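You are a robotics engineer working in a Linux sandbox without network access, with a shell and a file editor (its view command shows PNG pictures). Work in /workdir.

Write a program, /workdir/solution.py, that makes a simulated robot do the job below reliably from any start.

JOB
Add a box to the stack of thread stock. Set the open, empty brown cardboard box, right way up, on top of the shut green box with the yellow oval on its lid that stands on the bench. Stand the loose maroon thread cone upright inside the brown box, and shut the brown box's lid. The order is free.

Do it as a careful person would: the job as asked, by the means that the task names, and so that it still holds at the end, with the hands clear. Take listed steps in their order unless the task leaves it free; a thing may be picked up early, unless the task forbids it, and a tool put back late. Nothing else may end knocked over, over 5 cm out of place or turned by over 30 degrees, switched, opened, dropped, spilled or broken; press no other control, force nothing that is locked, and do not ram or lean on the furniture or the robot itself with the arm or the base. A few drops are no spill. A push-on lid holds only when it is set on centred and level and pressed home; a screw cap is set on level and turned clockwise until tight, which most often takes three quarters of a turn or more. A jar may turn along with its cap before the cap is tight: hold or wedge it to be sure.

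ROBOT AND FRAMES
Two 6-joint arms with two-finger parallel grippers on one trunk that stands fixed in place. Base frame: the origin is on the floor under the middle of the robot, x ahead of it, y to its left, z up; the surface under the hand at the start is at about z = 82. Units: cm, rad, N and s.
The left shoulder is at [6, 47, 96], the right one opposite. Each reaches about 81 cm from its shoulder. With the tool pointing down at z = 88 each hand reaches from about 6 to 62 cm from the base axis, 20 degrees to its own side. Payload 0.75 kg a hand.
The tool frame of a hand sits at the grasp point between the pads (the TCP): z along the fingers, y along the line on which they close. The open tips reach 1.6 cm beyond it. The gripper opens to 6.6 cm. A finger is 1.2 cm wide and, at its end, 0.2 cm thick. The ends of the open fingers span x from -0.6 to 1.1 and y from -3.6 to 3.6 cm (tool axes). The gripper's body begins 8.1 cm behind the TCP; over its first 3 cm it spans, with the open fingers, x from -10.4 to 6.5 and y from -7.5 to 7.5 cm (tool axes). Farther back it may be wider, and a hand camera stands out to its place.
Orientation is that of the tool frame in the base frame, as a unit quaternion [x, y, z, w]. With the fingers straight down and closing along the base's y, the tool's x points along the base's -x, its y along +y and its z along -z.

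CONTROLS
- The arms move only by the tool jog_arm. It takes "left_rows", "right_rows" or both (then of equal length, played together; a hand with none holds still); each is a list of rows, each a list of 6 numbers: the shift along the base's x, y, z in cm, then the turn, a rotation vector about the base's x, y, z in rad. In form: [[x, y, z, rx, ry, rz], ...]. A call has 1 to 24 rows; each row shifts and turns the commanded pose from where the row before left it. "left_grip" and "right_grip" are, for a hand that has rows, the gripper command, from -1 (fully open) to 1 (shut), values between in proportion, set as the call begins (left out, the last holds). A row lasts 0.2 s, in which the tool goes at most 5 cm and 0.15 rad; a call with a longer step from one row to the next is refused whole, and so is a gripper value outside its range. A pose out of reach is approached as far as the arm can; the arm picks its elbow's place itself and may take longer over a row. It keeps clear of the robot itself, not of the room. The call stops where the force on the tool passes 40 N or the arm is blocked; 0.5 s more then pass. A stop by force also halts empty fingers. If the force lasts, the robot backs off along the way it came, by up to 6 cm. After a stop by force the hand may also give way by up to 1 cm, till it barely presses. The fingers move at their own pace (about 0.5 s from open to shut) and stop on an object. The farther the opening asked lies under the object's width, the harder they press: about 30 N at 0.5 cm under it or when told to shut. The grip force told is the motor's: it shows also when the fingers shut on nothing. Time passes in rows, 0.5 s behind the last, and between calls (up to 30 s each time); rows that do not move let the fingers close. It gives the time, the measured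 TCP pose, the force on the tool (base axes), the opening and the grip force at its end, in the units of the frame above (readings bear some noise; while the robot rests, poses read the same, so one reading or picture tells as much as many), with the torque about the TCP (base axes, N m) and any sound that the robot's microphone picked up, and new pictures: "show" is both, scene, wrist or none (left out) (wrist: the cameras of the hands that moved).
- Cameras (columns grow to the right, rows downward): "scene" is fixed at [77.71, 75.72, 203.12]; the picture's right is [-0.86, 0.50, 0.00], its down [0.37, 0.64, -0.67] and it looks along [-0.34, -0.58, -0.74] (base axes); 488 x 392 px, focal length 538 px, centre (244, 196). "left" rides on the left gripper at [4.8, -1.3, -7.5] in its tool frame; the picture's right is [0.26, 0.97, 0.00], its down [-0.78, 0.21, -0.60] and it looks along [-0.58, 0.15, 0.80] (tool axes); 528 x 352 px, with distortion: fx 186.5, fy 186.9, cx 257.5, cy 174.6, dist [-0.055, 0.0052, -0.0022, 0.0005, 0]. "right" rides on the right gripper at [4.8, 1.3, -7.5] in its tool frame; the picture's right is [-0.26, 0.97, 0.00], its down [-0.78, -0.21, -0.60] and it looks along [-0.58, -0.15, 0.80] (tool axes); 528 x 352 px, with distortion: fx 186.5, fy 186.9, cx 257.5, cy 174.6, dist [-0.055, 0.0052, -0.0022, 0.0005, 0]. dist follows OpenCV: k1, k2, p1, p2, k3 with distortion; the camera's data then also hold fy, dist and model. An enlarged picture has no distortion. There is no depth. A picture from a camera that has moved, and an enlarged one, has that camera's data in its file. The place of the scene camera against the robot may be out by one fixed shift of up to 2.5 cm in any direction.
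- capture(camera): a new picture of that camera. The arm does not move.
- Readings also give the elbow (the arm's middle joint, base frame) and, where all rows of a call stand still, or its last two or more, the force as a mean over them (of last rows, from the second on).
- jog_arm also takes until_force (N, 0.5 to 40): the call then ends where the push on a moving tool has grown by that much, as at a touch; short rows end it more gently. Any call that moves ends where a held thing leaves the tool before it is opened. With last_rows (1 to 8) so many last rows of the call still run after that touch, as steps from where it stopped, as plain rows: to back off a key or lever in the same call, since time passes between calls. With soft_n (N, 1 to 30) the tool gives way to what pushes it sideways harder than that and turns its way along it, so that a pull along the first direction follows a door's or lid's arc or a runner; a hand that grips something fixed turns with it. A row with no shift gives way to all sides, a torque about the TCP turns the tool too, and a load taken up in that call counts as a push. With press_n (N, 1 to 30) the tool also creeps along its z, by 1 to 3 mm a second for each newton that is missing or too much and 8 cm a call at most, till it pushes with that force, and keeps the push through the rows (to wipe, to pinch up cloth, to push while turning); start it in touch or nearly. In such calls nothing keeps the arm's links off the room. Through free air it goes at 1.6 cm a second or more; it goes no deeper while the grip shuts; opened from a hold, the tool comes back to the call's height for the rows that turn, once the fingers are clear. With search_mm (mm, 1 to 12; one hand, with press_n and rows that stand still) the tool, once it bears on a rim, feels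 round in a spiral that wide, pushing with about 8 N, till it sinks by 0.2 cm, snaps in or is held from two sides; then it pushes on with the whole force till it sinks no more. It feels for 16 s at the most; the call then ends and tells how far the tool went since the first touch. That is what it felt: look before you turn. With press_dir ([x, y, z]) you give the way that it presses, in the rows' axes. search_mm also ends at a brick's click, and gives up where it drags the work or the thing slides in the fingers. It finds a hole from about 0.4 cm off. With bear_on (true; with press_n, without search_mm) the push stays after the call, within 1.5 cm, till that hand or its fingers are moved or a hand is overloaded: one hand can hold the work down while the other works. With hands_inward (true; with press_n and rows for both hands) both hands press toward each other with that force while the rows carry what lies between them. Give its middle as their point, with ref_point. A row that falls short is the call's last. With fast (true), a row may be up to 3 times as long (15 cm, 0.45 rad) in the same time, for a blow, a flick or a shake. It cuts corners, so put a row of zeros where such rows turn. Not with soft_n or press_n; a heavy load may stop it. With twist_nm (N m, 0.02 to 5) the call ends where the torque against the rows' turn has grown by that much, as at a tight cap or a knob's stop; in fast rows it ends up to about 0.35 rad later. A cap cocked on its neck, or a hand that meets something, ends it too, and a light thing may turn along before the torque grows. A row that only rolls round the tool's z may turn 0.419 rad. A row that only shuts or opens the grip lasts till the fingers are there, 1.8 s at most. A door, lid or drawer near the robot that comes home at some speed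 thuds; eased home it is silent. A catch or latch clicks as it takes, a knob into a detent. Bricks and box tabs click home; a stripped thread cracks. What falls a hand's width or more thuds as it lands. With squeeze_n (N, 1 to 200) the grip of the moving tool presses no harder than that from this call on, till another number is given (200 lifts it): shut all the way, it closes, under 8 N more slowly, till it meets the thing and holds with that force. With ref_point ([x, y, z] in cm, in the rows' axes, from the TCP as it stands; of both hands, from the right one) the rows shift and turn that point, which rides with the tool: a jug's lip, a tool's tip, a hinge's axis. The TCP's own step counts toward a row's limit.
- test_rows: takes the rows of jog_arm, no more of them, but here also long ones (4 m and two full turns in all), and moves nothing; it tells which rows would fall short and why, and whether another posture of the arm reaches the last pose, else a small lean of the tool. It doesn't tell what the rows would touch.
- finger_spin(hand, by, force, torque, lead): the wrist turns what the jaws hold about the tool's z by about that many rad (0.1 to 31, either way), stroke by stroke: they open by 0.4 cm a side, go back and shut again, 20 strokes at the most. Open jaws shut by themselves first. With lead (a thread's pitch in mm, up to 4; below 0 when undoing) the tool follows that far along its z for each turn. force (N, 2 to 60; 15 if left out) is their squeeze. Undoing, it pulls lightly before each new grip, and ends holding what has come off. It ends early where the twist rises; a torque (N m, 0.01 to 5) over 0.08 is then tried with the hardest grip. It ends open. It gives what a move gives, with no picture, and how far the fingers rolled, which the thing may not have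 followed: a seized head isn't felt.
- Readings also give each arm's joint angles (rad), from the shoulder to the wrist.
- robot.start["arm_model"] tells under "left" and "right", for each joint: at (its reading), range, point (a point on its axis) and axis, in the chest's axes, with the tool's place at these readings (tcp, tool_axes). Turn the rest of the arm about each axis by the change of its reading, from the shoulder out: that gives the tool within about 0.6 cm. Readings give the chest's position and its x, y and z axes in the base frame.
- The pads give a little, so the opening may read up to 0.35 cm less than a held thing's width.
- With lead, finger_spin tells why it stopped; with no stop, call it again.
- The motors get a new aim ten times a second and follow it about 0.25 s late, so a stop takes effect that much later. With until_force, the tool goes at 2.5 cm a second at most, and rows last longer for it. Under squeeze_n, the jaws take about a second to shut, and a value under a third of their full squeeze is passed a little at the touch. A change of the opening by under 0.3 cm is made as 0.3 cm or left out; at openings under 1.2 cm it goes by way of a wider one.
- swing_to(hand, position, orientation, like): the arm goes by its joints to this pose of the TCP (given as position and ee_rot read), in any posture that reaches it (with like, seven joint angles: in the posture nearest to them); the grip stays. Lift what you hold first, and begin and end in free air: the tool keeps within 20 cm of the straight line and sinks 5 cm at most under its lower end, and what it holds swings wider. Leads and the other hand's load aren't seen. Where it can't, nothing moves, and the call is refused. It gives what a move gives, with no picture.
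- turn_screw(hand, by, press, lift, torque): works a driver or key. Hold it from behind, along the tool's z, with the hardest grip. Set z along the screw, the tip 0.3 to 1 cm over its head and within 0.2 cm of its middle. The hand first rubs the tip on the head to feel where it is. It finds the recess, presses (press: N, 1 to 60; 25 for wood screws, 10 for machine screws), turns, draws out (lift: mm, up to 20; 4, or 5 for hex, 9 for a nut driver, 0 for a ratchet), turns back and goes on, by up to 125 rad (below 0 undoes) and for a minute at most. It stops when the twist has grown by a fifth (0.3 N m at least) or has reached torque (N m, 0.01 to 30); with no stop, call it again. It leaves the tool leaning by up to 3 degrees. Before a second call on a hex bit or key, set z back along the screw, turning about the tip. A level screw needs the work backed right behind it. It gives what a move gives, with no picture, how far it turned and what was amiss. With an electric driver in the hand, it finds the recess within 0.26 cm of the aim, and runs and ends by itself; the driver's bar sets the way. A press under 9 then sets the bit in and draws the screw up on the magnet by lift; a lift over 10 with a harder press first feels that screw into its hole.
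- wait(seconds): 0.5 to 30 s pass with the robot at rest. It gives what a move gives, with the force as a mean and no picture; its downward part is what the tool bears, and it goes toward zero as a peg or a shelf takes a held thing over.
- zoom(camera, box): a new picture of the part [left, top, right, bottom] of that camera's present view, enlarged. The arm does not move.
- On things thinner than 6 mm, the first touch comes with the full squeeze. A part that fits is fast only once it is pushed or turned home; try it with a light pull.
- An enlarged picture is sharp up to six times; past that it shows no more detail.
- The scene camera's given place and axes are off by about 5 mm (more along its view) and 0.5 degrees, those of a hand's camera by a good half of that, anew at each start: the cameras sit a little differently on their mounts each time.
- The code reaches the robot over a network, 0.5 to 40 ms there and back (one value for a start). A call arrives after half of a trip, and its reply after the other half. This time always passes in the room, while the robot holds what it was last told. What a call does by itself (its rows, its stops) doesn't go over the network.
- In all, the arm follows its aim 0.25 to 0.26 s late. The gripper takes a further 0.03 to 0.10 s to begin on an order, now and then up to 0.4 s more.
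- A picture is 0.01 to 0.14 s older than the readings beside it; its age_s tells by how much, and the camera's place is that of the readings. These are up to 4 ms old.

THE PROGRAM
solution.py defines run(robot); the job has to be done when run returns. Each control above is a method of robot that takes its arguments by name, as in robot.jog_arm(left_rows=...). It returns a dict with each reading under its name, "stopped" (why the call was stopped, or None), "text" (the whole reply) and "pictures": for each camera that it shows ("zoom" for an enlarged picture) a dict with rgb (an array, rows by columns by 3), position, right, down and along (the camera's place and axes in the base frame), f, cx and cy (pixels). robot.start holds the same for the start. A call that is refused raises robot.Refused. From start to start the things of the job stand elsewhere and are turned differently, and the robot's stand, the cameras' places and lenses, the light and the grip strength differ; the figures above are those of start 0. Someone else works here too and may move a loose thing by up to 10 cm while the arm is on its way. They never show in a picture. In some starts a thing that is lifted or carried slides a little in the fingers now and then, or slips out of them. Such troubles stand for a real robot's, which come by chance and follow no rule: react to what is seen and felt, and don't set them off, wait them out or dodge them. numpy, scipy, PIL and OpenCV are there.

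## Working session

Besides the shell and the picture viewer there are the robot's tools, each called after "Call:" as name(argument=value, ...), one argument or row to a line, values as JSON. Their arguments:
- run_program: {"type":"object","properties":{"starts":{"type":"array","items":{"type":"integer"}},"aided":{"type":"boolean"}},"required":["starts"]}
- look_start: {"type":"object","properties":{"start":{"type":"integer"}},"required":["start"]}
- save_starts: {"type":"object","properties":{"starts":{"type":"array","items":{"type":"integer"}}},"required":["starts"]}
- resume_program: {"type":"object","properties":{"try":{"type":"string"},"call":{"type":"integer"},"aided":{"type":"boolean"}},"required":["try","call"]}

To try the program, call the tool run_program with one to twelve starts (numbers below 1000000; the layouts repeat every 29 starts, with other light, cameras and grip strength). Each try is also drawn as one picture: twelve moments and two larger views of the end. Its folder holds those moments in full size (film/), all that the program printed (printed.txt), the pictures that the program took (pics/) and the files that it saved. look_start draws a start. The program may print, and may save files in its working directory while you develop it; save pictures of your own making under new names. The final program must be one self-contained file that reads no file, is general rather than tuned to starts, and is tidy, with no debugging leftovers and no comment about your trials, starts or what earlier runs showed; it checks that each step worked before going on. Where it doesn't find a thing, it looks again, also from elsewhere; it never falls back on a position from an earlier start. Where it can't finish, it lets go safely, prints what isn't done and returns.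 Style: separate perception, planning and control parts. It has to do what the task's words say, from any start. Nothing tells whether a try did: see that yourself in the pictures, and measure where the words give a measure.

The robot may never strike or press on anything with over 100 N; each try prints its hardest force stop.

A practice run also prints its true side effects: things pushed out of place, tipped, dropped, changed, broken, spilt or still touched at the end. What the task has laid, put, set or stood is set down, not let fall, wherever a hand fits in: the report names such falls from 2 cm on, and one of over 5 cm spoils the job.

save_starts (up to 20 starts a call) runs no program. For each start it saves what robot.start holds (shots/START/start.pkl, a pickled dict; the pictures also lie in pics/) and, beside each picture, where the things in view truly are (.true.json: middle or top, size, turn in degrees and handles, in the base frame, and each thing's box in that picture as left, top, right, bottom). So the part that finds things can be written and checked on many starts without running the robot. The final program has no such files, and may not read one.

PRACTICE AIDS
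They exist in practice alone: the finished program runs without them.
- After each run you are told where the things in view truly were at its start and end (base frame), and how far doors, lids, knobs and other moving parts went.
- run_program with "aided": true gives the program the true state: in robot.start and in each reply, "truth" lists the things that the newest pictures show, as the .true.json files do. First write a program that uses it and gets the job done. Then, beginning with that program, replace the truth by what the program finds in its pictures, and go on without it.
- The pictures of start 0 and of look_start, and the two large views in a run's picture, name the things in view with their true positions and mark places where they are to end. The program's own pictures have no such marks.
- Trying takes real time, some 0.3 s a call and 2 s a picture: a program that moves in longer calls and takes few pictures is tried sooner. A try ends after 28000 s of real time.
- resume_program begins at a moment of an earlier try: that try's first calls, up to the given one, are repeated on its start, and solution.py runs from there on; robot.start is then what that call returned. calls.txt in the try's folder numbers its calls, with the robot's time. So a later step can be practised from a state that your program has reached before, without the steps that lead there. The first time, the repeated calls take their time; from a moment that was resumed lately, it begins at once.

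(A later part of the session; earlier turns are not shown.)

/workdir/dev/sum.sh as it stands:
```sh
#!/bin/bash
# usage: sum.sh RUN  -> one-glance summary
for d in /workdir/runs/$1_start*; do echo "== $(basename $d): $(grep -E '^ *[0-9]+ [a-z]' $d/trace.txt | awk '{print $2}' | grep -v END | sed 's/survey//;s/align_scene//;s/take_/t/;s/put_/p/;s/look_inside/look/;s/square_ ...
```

Call:
run_program(
  starts=[235,236,237,238,239,1007,5012,20023,77701,310026,654321,999983],
)

```text
start 235: the program ran to its end; ended at 304 s after 248 calls; force stops 0; side effects: none; picture: runs/037_start235/film.png
truly, at the start (base frame, cm): old empty box middle [60.0, -13.1, 86.8], turned -130.0 degrees; top of the Tajuleem box of red thread top [45.0, 15.0, 93.8], turned -90.0 degrees; thread cone middle [46.7, 25.8, 86.4], turned 41.0 degrees; heap box top [60.0, -13.1, 82.3], turned -130.0 degrees; lid middle [65.2, -6.8, 98.0], turned to 110.0 degrees (shut 0.0, open 130.0); lid middle [45.0, 14.4, 93.6], turned to -0.0 degrees (shut 0.0, open 130.0); Tajuleem box of red thread middle [45.0, 15.0, 87.7], turned -90.0 degrees
truly, at the end (base frame, cm): old empty box middle [44.5, 15.3, 98.6], turned -91.0 degrees; thread cone middle [43.1, 14.0, 98.5], turned 62.0 degrees; lid middle [44.5, 14.8, 103.6], turned to -0.0 degrees (shut 0.0, open 130.0); rubber stamp middle [56.0, 48.0, 85.9], turned -90.0 degrees; lid middle [45.1, 14.5, 93.6], turned to -0.0 degrees (shut 0.0, open 130.0); index card middle [55.5, 63.5, 82.1], turned -90.0 degrees; thread cone middle [64.0, 37.0, 87.4], turned 20.0 degrees; Tajuleem box of red thread middle [45.1, 15.1, 87.7], turned -90.0 degrees
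truly, parts that move: lid turns from 0 (shut) to 130 (open) degrees: 110 at the start, 110 to 110 on the way, 110 at the end; lid turns from 0 (shut) to 130 (open) degrees: -0 at the start, -0 to -0 on the way, -0 at the end; sample drawer slides from 0 (shut) to 320 (open) mm: 0 at the start, 0 to 0 on the way, 0 at the end; lid turns from 0 (shut) to 130 (open) degrees: 110 at the start, 110 to 110 on the way, 110 at the end; lid turns from 0 (shut) to 130 (open) degrees: 110 at the start, 110 to 110 on the way, 110 at the end; lid turns from 0 (shut) to 130 (open) degrees: 110 at the start, 110 to 110 on the way, 110 at the end; lid turns from 0 (shut) to 130 (open) degrees: 110 at the start, 110 to 110 on the way, 110 at the end; lid turns from 0 (shut) to 130 (open) degrees: 110 at the start, 110 to 110 on the way, 110 at the end
Done.

start 236: the program ran to its end; ended at 245 s after 206 calls; force stops 0; side effects: none; picture: runs/037_start236/film.png
truly, at the start (base frame, cm): old empty box middle [50.0, -22.9, 86.8], turned 173.0 degrees; top of the Tajuleem box of red thread top [45.0, 5.0, 93.8], turned -90.0 degrees; thread cone middle [47.0, 18.6, 86.4], turned 129.0 degrees; heap box top [50.0, -22.9, 82.3], turned 173.0 degrees; lid middle [58.1, -23.9, 98.0], turned to 110.0 degrees (shut 0.0, open 130.0); lid middle [45.0, 4.4, 93.6], turned to -0.0 degrees (shut 0.0, open 130.0); Tajuleem box of red thread middle [45.0, 5.0, 87.7], turned -90.0 degrees; rubber stamp middle [56.0, 38.0, 85.9], turned -90.0 degrees; index card middle [55.5, 53.5, 82.1], turned -90.0 degrees
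truly, at the end (base frame, cm): old empty box middle [44.9, 5.8, 98.6], turned -92.0 degrees; thread cone middle [42.8, 4.6, 98.5], turned 119.0 degrees; lid middle [44.9, 5.3, 103.6], turned to -0.0 degrees (shut 0.0, open 130.0); index card middle [55.5, 53.5, 82.1], turned -90.0 degrees
truly, parts that move: lid turns from 0 (shut) to 130 (open) degrees: 110 at the start, 110 to 110 on the way, 110 at the end; lid turns from 0 (shut) to 130 (open) degrees: -0 at the start, -0 to -0 on the way, -0 at the end; supplies drawer slides from 0 (shut) to 320 (open) mm: 0 at the start, 0 to 0 on the way, 0 at the end; lid turns from 0 (shut) to 130 (open) degrees: 110 at the start, -0 to 110.2 on the way, -0 at the end; stationery drawer slides from 0 (shut) to 320 (open) mm: 0 at the start, 0 to 0 on the way, 0 at the end; sample drawer slides from 0 (shut) to 320 (open) mm: 0 at the start, 0 to 0 on the way, 0 at the end; lid turns from 0 (shut) to 130 (open) degrees: 110 at the start, 110 to 110 on the way, 110 at the end; lid turns from 0 (shut) to 130 (open) degrees: 110 at the start, 110 to 110 on the way, 110 at the end
Done.

start 237: the program ran to its end; ended at 334 s after 301 calls; force stops 0; side effects: none; picture: runs/037_start237/film.png
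truly, at the start (base frame, cm): old empty box middle [50.8, -16.5, 86.8], turned 134.0 degrees; top of the Tajuleem box of red thread top [45.0, 10.0, 93.8], turned -90.0 degrees; thread cone middle [51.8, 23.0, 86.4], turned -29.0 degrees; heap box top [50.8, -16.5, 82.3], turned 134.0 degrees; lid middle [56.4, -22.4, 98.0], turned to 110.0 degrees (shut 0.0, open 130.0); lid middle [45.0, 9.4, 93.6], turned to -0.0 degrees (shut 0.0, open 130.0); Tajuleem box of red thread middle [45.0, 10.0, 87.7], turned -90.0 degrees
truly, at the end (base frame, cm): old empty box middle [46.0, 10.5, 98.6], turned -89.0 degrees; thread cone middle [42.8, 9.2, 98.5], turned -77.0 degrees; lid middle [46.0, 10.0, 103.6], turned to -0.0 degrees (shut 0.0, open 130.0); rubber stamp middle [56.0, 43.0, 85.9], turned -90.0 degrees
truly, parts that move: lid turns from 0 (shut) to 130 (open) degrees: 110 at the start, 110 to 110 on the way, 110 at the end; lid turns from 0 (shut) to 130 (open) degrees: -0 at the start, -0 to -0 on the way, -0 at the end; sample drawer slides from 0 (shut) to 320 (open) mm: 0 at the start, 0 to 0 on the way, 0 at the end; lid turns from 0 (shut) to 130 (open) degrees: -0 at the start, -0 to -0 on the way, -0 at the end; stationery drawer slides from 0 (shut) to 320 (open) mm: 0 at the start, 0 to 0 on the way, 0 at the end; lid turns from 0 (shut) to 130 (open) degrees: 110.4 at the start, 110.4 to 110.4 on the way, 110.4 at the end; lid turns from 0 (shut) to 130 (open) degrees: 110.4 at the start, 110.4 to 110.4 on the way, 110.4 at the end; lid turns from 0 (shut) to 130 (open) degrees: 110.4 at the start, 110.4 to 110.4 on the way, 110.4 at the end
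Done.

start 238: the program ran to its end; ended at 364 s after 317 calls; force stops 0; side effects: none; picture: runs/037_start238/film.png
truly, at the start (base frame, cm): old empty box middle [61.6, -18.1, 86.8], turned 154.0 degrees; top of the Tajuleem box of red thread top [45.0, 5.0, 93.8], turned -90.0 degrees; thread cone middle [55.7, 15.6, 86.4], turned -116.0 degrees; heap box top [61.6, -18.1, 82.3], turned 154.0 degrees; lid middle [68.9, -21.6, 98.0], turned to 110.0 degrees (shut 0.0, open 130.0); lid middle [45.0, 4.4, 93.6], turned to -0.0 degrees (shut 0.0, open 130.0); Tajuleem box of red thread middle [45.0, 5.0, 87.7], turned -90.0 degrees
truly, at the end (base frame, cm): old empty box middle [45.0, 5.3, 98.6], turned -92.0 degrees; thread cone middle [41.9, 4.2, 98.5], turned -142.0 degrees; lid middle [44.9, 4.7, 103.6], turned to -0.0 degrees (shut 0.0, open 130.0); rubber stamp middle [56.0, 38.0, 85.9], turned -90.0 degrees; index card middle [55.5, 53.5, 82.1], turned -90.0 degrees; nail brush middle [57.0, 69.0, 83.7], turned -90.0 degrees; stationery drawer middle [44.6, -43.0, 70.2], slid to 0.0 (shut 0.0, open 32.0)
truly, parts that move: lid turns from 0 (shut) to 130 (open) degrees: 110 at the start, 110 to 110 on the way, 110 at the end; lid turns from 0 (shut) to 130 (open) degrees: -0 at the start, -0 to -0 on the way, -0 at the end; lid turns from 0 (shut) to 130 (open) degrees: 110 at the start, -0 to 110.4 on the way, -0 at the end; stationery drawer slides from 0 (shut) to 320 (open) mm: 0 at the start, 0 to 0 on the way, 0 at the end; sample drawer slides from 0 (shut) to 320 (open) mm: 0 at the start, 0 to 0 on the way, 0 at the end; lid turns from 0 (shut) to 130 (open) degrees: -0 at the start, -0 to -0 on the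 way, -0 at the end; lid turns from 0 (shut) to 130 (open) degrees: 110 at the start, 110 to 110 on the way, 110 at the end; lid turns from 0 (shut) to 130 (open) degrees: 110 at the start, 110 to 110 on the way, 110 at the end
Setback: the left arm stopped: stopped in row 8 (left hand): the held thing left the tool; the commanded pose is now the measured one
Done.

start 239: the program ran to its end; ended at 287 s after 238 calls; force stops 0; side effects: none; picture: runs/037_start239/film.png
truly, at the start (base frame, cm): old empty box middle [60.0, -23.8, 86.8], turned -127.0 degrees; top of the Tajuleem box of red thread top [50.0, 0.0, 93.8], turned -90.0 degrees; thread cone middle [39.9, 10.8, 86.4], turned 44.0 degrees; heap box top [60.0, -23.8, 82.3], turned -127.0 degrees; lid middle [64.9, -17.3, 98.0], turned to 110.0 degrees (shut 0.0, open 130.0); thread cone middle [40.0, 2.6, 87.7], turned -90.0 degrees; lid middle [50.0, -0.6, 93.6], turned to -0.0 degrees (shut 0.0, open 130.0); thread cone middle [40.0, -2.5, 87.7], turned -53.0 degrees; Tajuleem box of red thread middle [50.0, 0.0, 87.7], turned -90.0 degrees
truly, at the end (base frame, cm): old empty box middle [51.9, 1.3, 98.6], turned -91.0 degrees; top of the Tajuleem box of red thread top [50.0, 0.0, 93.8], turned -90.0 degrees; thread cone middle [50.4, -1.1, 98.5], turned 69.0 degrees; heap box top [51.9, 1.3, 94.1], turned -91.0 degrees; lid middle [51.9, 0.7, 103.6], turned to -0.0 degrees (shut 0.0, open 130.0); index card middle [60.5, 48.5, 82.1], turned -90.0 degrees; rubber stamp middle [61.0, 33.0, 85.9], turned -90.0 degrees
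truly, parts that move: lid turns from 0 (shut) to 130 (open) degrees: 110 at the start, 110 to 110 on the way, 110 at the end; lid turns from 0 (shut) to 130 (open) degrees: -0 at the start, -0 to -0 on the way, -0 at the end; lid turns from 0 (shut) to 130 (open) degrees: 110 at the start, -0 to 110.2 on the way, -0 at the end; sample drawer slides from 0 (shut) to 320 (open) mm: 0 at the start, 0 to 0 on the way, 0 at the end; supplies drawer slides from 0 (shut) to 320 (open) mm: 0 at the start, 0 to 0 on the way, 0 at the end; lid turns from 0 (shut) to 130 (open) degrees: 110 at the start, 110 to 110 on the way, 110 at the end; lid turns from 0 (shut) to 130 (open) degrees: 110 at the start, 110 to 110 on the way, 110 at the end; lid turns from 0 (shut) to 130 (open) degrees: 110 at the start, 110 to 110 on the way, 110 at the end
Done.

start 1007: the program ran to its end; ended at 299 s after 253 calls; force stops 0; side effects: none; picture: runs/037_start1007/film.png
truly, at the start (base frame, cm): old empty box middle [53.7, -29.9, 86.8], turned 125.0 degrees; top of the Tajuleem box of red thread top [50.0, 5.0, 93.8], turned -90.0 degrees; thread cone middle [53.8, 36.5, 86.4], turned 163.0 degrees; heap box top [53.7, -29.9, 82.3], turned 125.0 degrees; lid middle [58.4, -36.5, 98.0], turned to 110.0 degrees (shut 0.0, open 130.0); lid middle [50.0, 4.4, 93.6], turned to -0.0 degrees (shut 0.0, open 130.0); thread cone middle [40.0, 7.7, 87.7], turned -90.0 degrees; Tajuleem box of red thread middle [50.0, 5.0, 87.7], turned -90.0 degrees; rubber stamp middle [61.0, 38.0, 85.9], turned -90.0 degrees
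truly, at the end (base frame, cm): old empty box middle [49.3, 4.9, 98.6], turned -92.0 degrees; thread cone middle [47.2, 3.7, 98.5], turned 112.0 degrees; lid middle [49.3, 4.4, 103.6], turned to -0.0 degrees (shut 0.0, open 130.0); rubber stamp middle [61.0, 38.0, 85.9], turned -90.0 degrees; index card middle [60.5, 53.5, 82.1], turned -90.0 degrees
truly, parts that move: lid turns from 0 (shut) to 130 (open) degrees: 110 at the start, 110 to 110 on the way, 110 at the end; lid turns from 0 (shut) to 130 (open) degrees: -0 at the start, -0 to -0 on the way, -0 at the end; lid turns from 0 (shut) to 130 (open) degrees: 110 at the start, -0 to 110.5 on the way, -0 at the end; sample drawer slides from 0 (shut) to 320 (open) mm: 0 at the start, 0 to 0 on the way, 0 at the end; supplies drawer slides from 0 (shut) to 320 (open) mm: 0 at the start, 0 to 0 on the way, 0 at the end; shop scale tare button slides from 0 (shut) to 2 (open) mm: -0 at the start, -0 to -0 on the way, -0 at the end; lid turns from 0 (shut) to 130 (open) degrees: 110.4 at the start, 110.4 to 110.4 on the way, 110.4 at the end; lid turns from 0 (shut) to 130 (open) degrees: 110.4 at the start, 110.4 to 110.4 on the way, 110.4 at the end
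Done.

start 5012: the program ran to its end; ended at 241 s after 198 calls; force stops 0; side effects: none; picture: runs/037_start5012/film.png
truly, at the start (base frame, cm): old empty box middle [62.7, -22.1, 86.8], turned -107.0 degrees; top of the Tajuleem box of red thread top [50.0, 10.0, 93.8], turned -90.0 degrees; thread cone middle [41.3, 34.1, 86.4], turned 21.0 degrees; lid middle [65.1, -14.3, 98.0], turned to 110.0 degrees (shut 0.0, open 130.0); rubber stamp middle [61.0, 43.0, 85.9], turned -90.0 degrees; index card middle [60.5, 58.5, 82.1], turned -90.0 degrees; thread cone middle [69.0, 32.0, 87.4], turned 20.0 degrees; lid middle [50.0, 9.4, 93.6], turned to -0.0 degrees (shut 0.0, open 130.0); fresh shade label middle [69.5, 58.5, 82.2], turned -90.0 degrees; label backing card middle [69.5, 58.5, 82.1], turned -180.0 degrees
truly, at the end (base frame, cm): old empty box middle [49.8, 10.1, 98.6], turned -91.0 degrees; thread cone middle [47.9, 8.9, 98.5], turned -19.0 degrees; lid middle [49.8, 9.6, 103.6], turned to -0.0 degrees (shut 0.0, open 130.0); rubber stamp middle [61.0, 43.0, 85.9], turned -90.0 degrees
truly, parts that move: lid turns from 0 (shut) to 130 (open) degrees: 110 at the start, 110 to 110 on the way, 110 at the end; lid turns from 0 (shut) to 130 (open) degrees: -0 at the start, -0 to -0 on the way, -0 at the end; lid turns from 0 (shut) to 130 (open) degrees: 110 at the start, -0 to 110.2 on the way, -0 at the end; sample drawer slides from 0 (shut) to 320 (open) mm: 0 at the start, 0 to 0 on the way, 0 at the end; supplies drawer slides from 0 (shut) to 320 (open) mm: 0 at the start, 0 to 0 on the way, 0 at the end; lid turns from 0 (shut) to 130 (open) degrees: 110 at the start, 110 to 110 on the way, 110 at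 the end; lid turns from 0 (shut) to 130 (open) degrees: 110 at the start, 110 to 110 on the way, 110 at the end; lid turns from 0 (shut) to 130 (open) degrees: 110 at the start, 110 to 110 on the way, 110 at the end
Done.

start 20023: the program ran to its end; ended at 297 s after 246 calls; force stops 0; side effects: none; picture: runs/037_start20023/film.png
truly, at the start (base frame, cm): old empty box middle [50.3, -23.0, 86.8], turned 138.0 degrees; top of the Tajuleem box of red thread top [45.0, 10.0, 93.8], turned -90.0 degrees; thread cone middle [41.1, 40.5, 86.4], turned 59.0 degrees; heap box top [50.3, -23.0, 82.3], turned 138.0 degrees; lid middle [56.4, -28.4, 98.0], turned to 110.0 degrees (shut 0.0, open 130.0); lid middle [45.0, 9.4, 93.6], turned to -0.0 degrees (shut 0.0, open 130.0); Tajuleem box of red thread middle [45.0, 10.0, 87.7], turned -90.0 degrees
truly, at the end (base frame, cm): old empty box middle [44.9, 10.0, 98.6], turned -88.0 degrees; thread cone middle [43.3, 8.6, 98.5], turned -9.0 degrees; lid middle [44.9, 9.5, 103.6], turned to -0.0 degrees (shut 0.0, open 130.0); rubber stamp middle [56.0, 43.0, 85.9], turned -90.0 degrees; lid middle [45.1, 9.5, 93.6], turned to -0.0 degrees (shut 0.0, open 130.0)
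truly, parts that move: lid turns from 0 (shut) to 130 (open) degrees: 110 at the start, 110 to 110 on the way, 110 at the end; lid turns from 0 (shut) to 130 (open) degrees: -0 at the start, -0 to -0 on the way, -0 at the end; sample drawer slides from 0 (shut) to 320 (open) mm: 0 at the start, 0 to 0 on the way, 0 at the end; supplies drawer slides from 0 (shut) to 320 (open) mm: 0 at the start, 0 to 0 on the way, 0 at the end; stationery drawer slides from 0 (shut) to 320 (open) mm: 0 at the start, 0 to 0 on the way, 0 at the end; lid turns from 0 (shut) to 130 (open) degrees: 110.6 at the start, 110.6 to 110.6 on the way, 110.6 at the end; lid turns from 0 (shut) to 130 (open) degrees: 110.6 at the start, 110.6 to 110.6 on the way, 110.6 at the end; lid turns from 0 (shut) to 130 (open) degrees: 110.6 at the start, 110.6 to 110.6 on the way, 110.6 at the end
Done.

start 77701: the program ran to its end; ended at 252 s after 203 calls; force stops 0; side effects: none; picture: runs/037_start77701/film.png
truly, at the start (base frame, cm): old empty box middle [51.8, -26.5, 86.8], turned 130.0 degrees; top of the Tajuleem box of red thread top [40.0, 0.0, 93.8], turned -90.0 degrees; thread cone middle [37.0, 17.2, 86.4], turned -158.0 degrees; heap box top [51.8, -26.5, 82.3], turned 130.0 degrees; lid middle [57.0, -32.7, 98.0], turned to 110.0 degrees (shut 0.0, open 130.0); lid middle [40.0, -0.6, 93.6], turned to -0.0 degrees (shut 0.0, open 130.0); index card middle [50.5, 48.5, 82.1], turned -90.0 degrees; rubber stamp middle [51.0, 33.0, 85.9], turned -90.0 degrees; Tajuleem box of red thread middle [40.0, 0.0, 87.7], turned -90.0 degrees; nail brush middle [52.0, 64.0, 83.7], turned -90.0 degrees; fresh shade label middle [59.5, 48.5, 82.2], turned -90.0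 degrees; label backing card middle [59.5, 48.5, 82.1], turned -180.0 degrees
truly, at the end (base frame, cm): old empty box middle [41.0, 0.3, 98.6], turned -88.0 degrees; top of the Tajuleem box of red thread top [40.0, 0.0, 93.8], turned -90.0 degrees; thread cone middle [38.7, -1.0, 98.5], turned -172.0 degrees; heap box top [41.0, 0.3, 94.1], turned -88.0 degrees; lid middle [41.0, -0.2, 103.6], turned to -0.0 degrees (shut 0.0, open 130.0); index card middle [50.5, 48.5, 82.1], turned -90.0 degrees; rubber stamp middle [51.0, 33.0, 85.9], turned -90.0 degrees; nail brush middle [52.0, 64.0, 83.7], turned -90.0 degrees; fresh shade label middle [59.5, 48.5, 82.2], turned -90.0 degrees; label backing card middle [59.5, 48.5, 82.1], turned -180.0 degrees; stationery drawer middle [39.6, -48.0, 70.2], slid to 0.0 (shut 0.0, open 32.0); shop scale tare button middle [64.6, 56.0, 88.4], slid to -0.0 (shut 0.0, open 0.2)
truly, parts that move: lid turns from 0 (shut) to 130 (open) degrees: 110 at the start, 110 to 110 on the way, 110 at the end; lid turns from 0 (shut) to 130 (open) degrees: -0 at the start, -0 to -0 on the way, -0 at the end; shop scale tare button slides from 0 (shut) to 2 (open) mm: -0 at the start, -0 to -0 on the way, -0 at the end; supplies drawer slides from 0 (shut) to 320 (open) mm: 0 at the start, 0 to 0 on the way, 0 at the end; lid turns from 0 (shut) to 130 (open) degrees: 110 at the start, -0 to 110.5 on the way, -0 at the end; stationery drawer slides from 0 (shut) to 320 (open) mm: 0 at the start, 0 to 0 on the way, 0 at the end; lid turns from 0 (shut) to 130 (open) degrees: 110.2 at the start, 110.2 to 110.2 on the way, 110.2 at the end; lid turns from 0 (shut) to 130 (open) degrees: 110.2 at the start, 110.2 to 110.2 on the way, 110.2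 at the end
Done.

start 310026: the program ran to its end; ended at 268 s after 208 calls; force stops 0; side effects: none; picture: runs/037_start310026/film.png
truly, at the start (base frame, cm): old empty box middle [50.1, -31.2, 86.8], turned 104.0 degrees; top of the Tajuleem box of red thread top [40.0, 0.0, 93.8], turned -90.0 degrees; thread cone middle [31.4, 24.3, 86.4], turned -136.0 degrees; heap box top [50.1, -31.2, 82.3], turned 104.0 degrees; lid middle [52.1, -39.1, 98.0], turned to 110.0 degrees (shut 0.0, open 130.0); index card middle [50.5, 48.5, 82.1], turned -90.0 degrees; rubber stamp middle [51.0, 33.0, 85.9], turned -90.0 degrees; lid middle [40.0, -0.6, 93.6], turned to -0.0 degrees (shut 0.0, open 130.0); nail brush middle [52.0, 64.0, 83.7], turned -90.0 degrees
truly, at the end (base frame, cm): old empty box middle [42.1, -0.2, 98.6], turned -91.0 degrees; top of the Tajuleem box of red thread top [40.0, 0.1, 93.8], turned -90.0 degrees; thread cone middle [38.7, -1.8, 98.5], turned -168.0 degrees; heap box top [42.1, -0.2, 94.1], turned -91.0 degrees; lid middle [42.1, -0.7, 103.6], turned to -0.0 degrees (shut 0.0, open 130.0); thread cone middle [74.0, -46.6, 113.8], turned -90.0 degrees; thread cone middle [74.0, -51.4, 113.8], turned -53.0 degrees; stationery drawer middle [39.6, -48.0, 70.2], slid to 0.0 (shut 0.0, open 32.0)
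truly, parts that move: lid turns from 0 (shut) to 130 (open) degrees: 110 at the start, 110 to 110 on the way, 110 at the end; lid turns from 0 (shut) to 130 (open) degrees: -0 at the start, -0 to -0 on the way, -0 at the end; shop scale tare button slides from 0 (shut) to 2 (open) mm: -0 at the start, -0 to -0 on the way, -0 at the end; supplies drawer slides from 0 (shut) to 320 (open) mm: 0 at the start, 0 to 0 on the way, 0 at the end; lid turns from 0 (shut) to 130 (open) degrees: 110 at the start, -0 to 110.9 on the way, -0 at the end; stationery drawer slides from 0 (shut) to 320 (open) mm: 0 at the start, 0 to 0 on the way, 0 at the end; sample drawer slides from 0 (shut) to 320 (open) mm: 0 at the start, 0 to 0 on the way, 0 at the end; lid turns from 0 (shut) to 130 (open) degrees: 110.4 at the start, 110.4 to 110.4 on the way, 110.4 at the end
Done.

start 654321: the program ran to its end; ended at 320 s after 276 calls; force stops 0; side effects: none; picture: runs/037_start654321/film.png
truly, at the start (base frame, cm): old empty box middle [55.9, -29.6, 86.8], turned 127.0 degrees; top of the Tajuleem box of red thread top [50.0, 0.0, 93.8], turned -90.0 degrees; thread cone middle [56.4, 20.2, 86.4], turned 10.0 degrees; lid middle [60.8, -36.1, 98.0], turned to 110.0 degrees (shut 0.0, open 130.0); lid middle [50.0, -0.6, 93.6], turned to -0.0 degrees (shut 0.0, open 130.0); index card middle [60.5, 48.5, 82.1], turned -90.0 degrees; thread cone middle [40.0, 2.7, 87.7], turned -90.0 degrees; rubber stamp middle [61.0, 33.0, 85.9], turned -90.0 degrees; nail brush middle [62.0, 64.0, 83.7], turned -90.0 degrees; Tajuleem box of red thread middle [50.0, 0.0, 87.7], turned -90.0 degrees; fresh shade label middle [69.5, 48.5, 82.2], turned -90.0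 degrees; label backing card middle [69.5, 48.5, 82.1], turned -180.0 degrees; shop scale tare button middle [74.6, 56.0, 88.4], slid to -0.0 (shut 0.0, open 0.2); supplies drawer middle [49.6, 50.0, 70.2], slid to 0.0 (shut 0.0, open 32.0)
truly, at the end (base frame, cm): old empty box middle [51.0, 0.0, 98.6], turned -93.0 degrees; top of the Tajuleem box of red thread top [50.1, 0.0, 93.8], turned -90.0 degrees; thread cone middle [49.0, -2.5, 98.5], turned -13.0 degrees; heap box top [51.0, 0.0, 94.1], turned -93.0 degrees; lid middle [51.0, -0.5, 103.6], turned to -0.0 degrees (shut 0.0, open 130.0); rubber stamp middle [61.0, 33.0, 85.9], turned -90.0 degrees
truly, parts that move: lid turns from 0 (shut) to 130 (open) degrees: 110 at the start, 110 to 110 on the way, 110 at the end; lid turns from 0 (shut) to 130 (open) degrees: -0 at the start, -0 to -0 on the way, -0 at the end; shop scale tare button slides from 0 (shut) to 2 (open) mm: -0 at the start, -0 to -0 on the way, -0 at the end; supplies drawer slides from 0 (shut) to 320 (open) mm: 0 at the start, 0 to 0 on the way, 0 at the end; lid turns from 0 (shut) to 130 (open) degrees: 110 at the start, -0 to 110.6 on the way, -0 at the end; sample drawer slides from 0 (shut) to 320 (open) mm: 0 at the start, 0 to 0 on the way, 0 at the end; stationery drawer slides from 0 (shut) to 320 (open) mm: 0 at the start, 0 to 0 on the way, 0 at the end; lid turns from 0 (shut) to 130 (open) degrees: 110 at the start, 110 to 110 on the way, 110 at the end
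Setback: the left arm stopped: stopped in row 5 (left hand): the held thing left the tool; the commanded pose is now the measured one
Done.

start 999983: the program ran to its end; ended at 289 s after 250 calls; force stops 0; side effects: none; picture: runs/037_start999983/film.png
truly, at the start (base frame, cm): old empty box middle [50.8, -16.5, 86.8], turned 134.0 degrees; top of the Tajuleem box of red thread top [45.0, 10.0, 93.8], turned -90.0 degrees; thread cone middle [51.8, 23.0, 86.4], turned -29.0 degrees; lid middle [56.4, -22.4, 98.0], turned to 110.0 degrees (shut 0.0, open 130.0); lid middle [45.0, 9.4, 93.6], turned to -0.0 degrees (shut 0.0, open 130.0); thread cone middle [35.0, 12.6, 87.7], turned -90.0 degrees; Tajuleem box of red thread middle [45.0, 10.0, 87.7], turned -90.0 degrees; rubber stamp middle [56.0, 43.0, 85.9], turned -90.0 degrees; index card middle [55.5, 58.5, 82.1], turned -90.0 degrees
truly, at the end (base frame, cm): old empty box middle [45.4, 10.2, 98.6], turned -89.0 degrees; thread cone middle [43.8, 9.0, 98.5], turned -39.0 degrees; lid middle [45.4, 9.7, 103.6], turned to -0.0 degrees (shut 0.0, open 130.0); rubber stamp middle [56.0, 43.0, 85.9], turned -90.0 degrees
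truly, parts that move: lid turns from 0 (shut) to 130 (open) degrees: 110 at the start, 110 to 110 on the way, 110 at the end; lid turns from 0 (shut) to 130 (open) degrees: -0 at the start, -0 to -0 on the way, -0 at the end; sample drawer slides from 0 (shut) to 320 (open) mm: 0 at the start, 0 to 0 on the way, 0 at the end; lid turns from 0 (shut) to 130 (open) degrees: -0 at the start, -0 to -0 on the way, -0 at the end; stationery drawer slides from 0 (shut) to 320 (open) mm: 0 at the start, 0 to 0 on the way, 0 at the end; lid turns from 0 (shut) to 130 (open) degrees: 110.2 at the start, 110.2 to 110.2 on the way, 110.2 at the end; lid turns from 0 (shut) to 130 (open) degrees: 110.2 at the start, 110.2 to 110.2 on the way, 110.2 at the end; lid turns from 0 (shut) to 130 (open) degrees: 110.2 at the start, 110.2 to 110.2 on the way, 110.2 at the end
Done.
```

```bash
cd /workdir && wc -l solution.py && cmp solution.py dev/fallback3.py && echo same && python -m py_compile solution.py && echo compiles && grep -nE "open\(|pickle|imwrite|\.save\(|truth|json|np\.load|trace|debug|TODO" solution.py; grep -nE "^(import|from) " solution.py; grep -niE "#.*(start [0-9]|trial|earlier run|run [0-9]|tried)" solution.py; ls -dt runs/* tries/* 2>/dev/null | head; ls
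```

```text
1926 solution.py
same
compiles
6:import itertools
7:from collections import Counter, namedtuple
8:from contextlib import suppress
10:import cv2
11:import numpy as np
12:from scipy.ndimage import maximum_filter
13:from scipy.optimize import minimize
14:from scipy.spatial.transform import Rotation
runs/037_start238
runs/037_start999983
runs/037_start654321
runs/037_start235
runs/037_start237
runs/037_start1007
runs/037_start310026
runs/037_start20023
runs/037_start5012
runs/037_start77701
__pycache__
dev
pics
runs
shots
solution.py
src
src_v1
src_v2
src_v3
src_v4
src_v5
src_v6
start0
tab.py
```

```bash
cd /workdir && for r in 035 036 037; do echo "== $r"; bash dev/sum.sh $r 2>&1 | cut -c1-220 | head -60; done
```

```text
== 035
grep: /workdir/runs/035_start212/trace.txt: No such file or directory
== 035_start212: 
grep: /workdir/runs/035_start212/trace.txt: No such file or directory
grep: /workdir/runs/035_start213/trace.txt: No such file or directory
== 035_start213: 
grep: /workdir/runs/035_start213/trace.txt: No such file or directory
grep: /workdir/runs/035_start214/trace.txt: No such file or directory
== 035_start214: 
grep: /workdir/runs/035_start214/trace.txt: No such file or directory
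grep: /workdir/runs/035_start215/trace.txt: No such file or directory
== 035_start215: 
grep: /workdir/runs/035_start215/trace.txt: No such file or directory
grep: /workdir/runs/035_start216/trace.txt: No such file or directory
== 035_start216: 
grep: /workdir/runs/035_start216/trace.txt: No such file or directory
grep: /workdir/runs/035_start217/trace.txt: No such file or directory
== 035_start217: 
grep: /workdir/runs/035_start217/trace.txt: No such file or directory
grep: /workdir/runs/035_start218/trace.txt: No such file or directory
== 035_start218: 
grep: /workdir/runs/035_start218/trace.txt: No such file or directory
grep: /workdir/runs/035_start219/trace.txt: No such file or directory
== 035_start219: 
grep: /workdir/runs/035_start219/trace.txt: No such file or directory
grep: /workdir/runs/035_start220/trace.txt: No such file or directory
== 035_start220: 
grep: /workdir/runs/035_start220/trace.txt: No such file or directory
grep: /workdir/runs/035_start221/trace.txt: No such file or directory
== 035_start221: 
grep: /workdir/runs/035_start221/trace.txt: No such file or directory
grep: /workdir/runs/035_start222/trace.txt: No such file or directory
== 035_start222: 
grep: /workdir/runs/035_start222/trace.txt: No such file or directory
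grep: /workdir/runs/035_start240/trace.txt: No such file or directory
== 035_start240: 
grep: /workdir/runs/035_start240/trace.txt: No such file or directory
== 036
grep: /workdir/runs/036_start223/trace.txt: No such file or directory
== 036_start223: 
grep: /workdir/runs/036_start223/trace.txt: No such file or directory
grep: /workdir/runs/036_start224/trace.txt: No such file or directory
== 036_start224: 
grep: /workdir/runs/036_start224/trace.txt: No such file or directory
grep: /workdir/runs/036_start225/trace.txt: No such file or directory
== 036_start225: 
grep: /workdir/runs/036_start225/trace.txt: No such file or directory
grep: /workdir/runs/036_start226/trace.txt: No such file or directory
== 036_start226: 
grep: /workdir/runs/036_start226/trace.txt: No such file or directory
grep: /workdir/runs/036_start227/trace.txt: No such file or directory
== 036_start227: 
grep: /workdir/runs/036_start227/trace.txt: No such file or directory
grep: /workdir/runs/036_start228/trace.txt: No such file or directory
== 036_start228: 
grep: /workdir/runs/036_start228/trace.txt: No such file or directory
grep: /workdir/runs/036_start229/trace.txt: No such file or directory
== 036_start229: 
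grep: /workdir/runs/036_start229/trace.txt: No such file or directory
grep: /workdir/runs/036_start230/trace.txt: No such file or directory
== 036_start230: 
grep: /workdir/runs/036_start230/trace.txt: No such file or directory
grep: /workdir/runs/036_start231/trace.txt: No such file or directory
== 036_start231: 
grep: /workdir/runs/036_start231/trace.txt: No such file or directory
grep: /workdir/runs/036_start232/trace.txt: No such file or directory
== 036_start232: 
grep: /workdir/runs/036_start232/trace.txt: No such file or directory
grep: /workdir/runs/036_start233/trace.txt: No such file or directory
== 036_start233: 
grep: /workdir/runs/036_start233/trace.txt: No such file or directory
grep: /workdir/runs/036_start234/trace.txt: No such file or directory
== 036_start234: 
grep: /workdir/runs/036_start234/trace.txt: No such file or directory
== 037
grep: /workdir/runs/037_start1007/trace.txt: No such file or directory
== 037_start1007: 
grep: /workdir/runs/037_start1007/trace.txt: No such file or directory
grep: /workdir/runs/037_start20023/trace.txt: No such file or directory
== 037_start20023: 
grep: /workdir/runs/037_start20023/trace.txt: No such file or directory
grep: /workdir/runs/037_start235/trace.txt: No such file or directory
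== 037_start235: 
grep: /workdir/runs/037_start235/trace.txt: No such file or directory
grep: /workdir/runs/037_start236/trace.txt: No such file or directory
== 037_start236: 
grep: /workdir/runs/037_start236/trace.txt: No such file or directory
grep: /workdir/runs/037_start237/trace.txt: No such file or directory
== 037_start237: 
grep: /workdir/runs/037_start237/trace.txt: No such file or directory
grep: /workdir/runs/037_start238/trace.txt: No such file or directory
== 037_start238: 
grep: /workdir/runs/037_start238/trace.txt: No such file or directory
grep: /workdir/runs/037_start239/trace.txt: No such file or directory
== 037_start239: 
grep: /workdir/runs/037_start239/trace.txt: No such file or directory
grep: /workdir/runs/037_start310026/trace.txt: No such file or directory
== 037_start310026: 
grep: /workdir/runs/037_start310026/trace.txt: No such file or directory
grep: /workdir/runs/037_start5012/trace.txt: No such file or directory
== 037_start5012: 
grep: /workdir/runs/037_start5012/trace.txt: No such file or directory
grep: /workdir/runs/037_start654321/trace.txt: No such file or directory
== 037_start654321: 
grep: /workdir/runs/037_start654321/trace.txt: No such file or directory
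grep: /workdir/runs/037_start77701/trace.txt: No such file or directory
== 037_start77701: 
grep: /workdir/runs/037_start77701/trace.txt: No such file or directory
grep: /workdir/runs/037_start999983/trace.txt: No such file or directory
== 037_start999983: 
grep: /workdir/runs/037_start999983/trace.txt: No such file or directory
```

```bash
cd /workdir && ls runs/037_start238; for d in runs/035_* runs/036_* runs/037_*; do echo "$(basename $d): $(tr '\n' '|' < $d/printed.txt | cut -c1-260)"; done
```

```text
calls.txt
film
film.png
pics
printed.txt
solution.py
035_start212: Done.|
035_start213: Setback: the left arm stopped: stopped in row 7 (left hand): the held thing left the tool; the commanded pose is now the measured one|Setback: the left arm stopped: stopped in row 6 (left hand): the held thing left the tool; the commanded pose is now the measu
035_start214: Done.|
035_start215: Setback: the left arm stopped: stopped in row 5 (left hand): the held thing left the tool; the commanded pose is now the measured one|Done.|
035_start216: Done.|
035_start217: Done.|
035_start218: Setback: the left arm stopped: stopped in row 10 (left hand): the held thing left the tool; the commanded pose is now the measured one|Done.|
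035_start219: Done.|
035_start220: Done.|
035_start221: Done.|
035_start222: Done.|
035_start240: Done.|
036_start223: Done.|
036_start224: Setback: the cone is no longer where it was|Done.|
036_start225: Done.|
036_start226: Done.|
036_start227: Done.|
036_start228: Setback: the left arm stopped: stopped in row 6 (left hand): the held thing left the tool; the commanded pose is now the measured one|Done.|
036_start229: Done.|
036_start230: Done.|
036_start231: Done.|
036_start232: Done.|
036_start233: Done.|
036_start234: Done.|
037_start1007: Done.|
037_start20023: Done.|
037_start235: Done.|
037_start236: Done.|
037_start237: Done.|
037_start238: Setback: the left arm stopped: stopped in row 8 (left hand): the held thing left the tool; the commanded pose is now the measured one|Done.|
037_start239: Done.|
037_start310026: Done.|
037_start5012: Done.|
037_start654321: Setback: the left arm stopped: stopped in row 5 (left hand): the held thing left the tool; the commanded pose is now the measured one|Done.|
037_start77701: Done.|
037_start999983: Done.|
```

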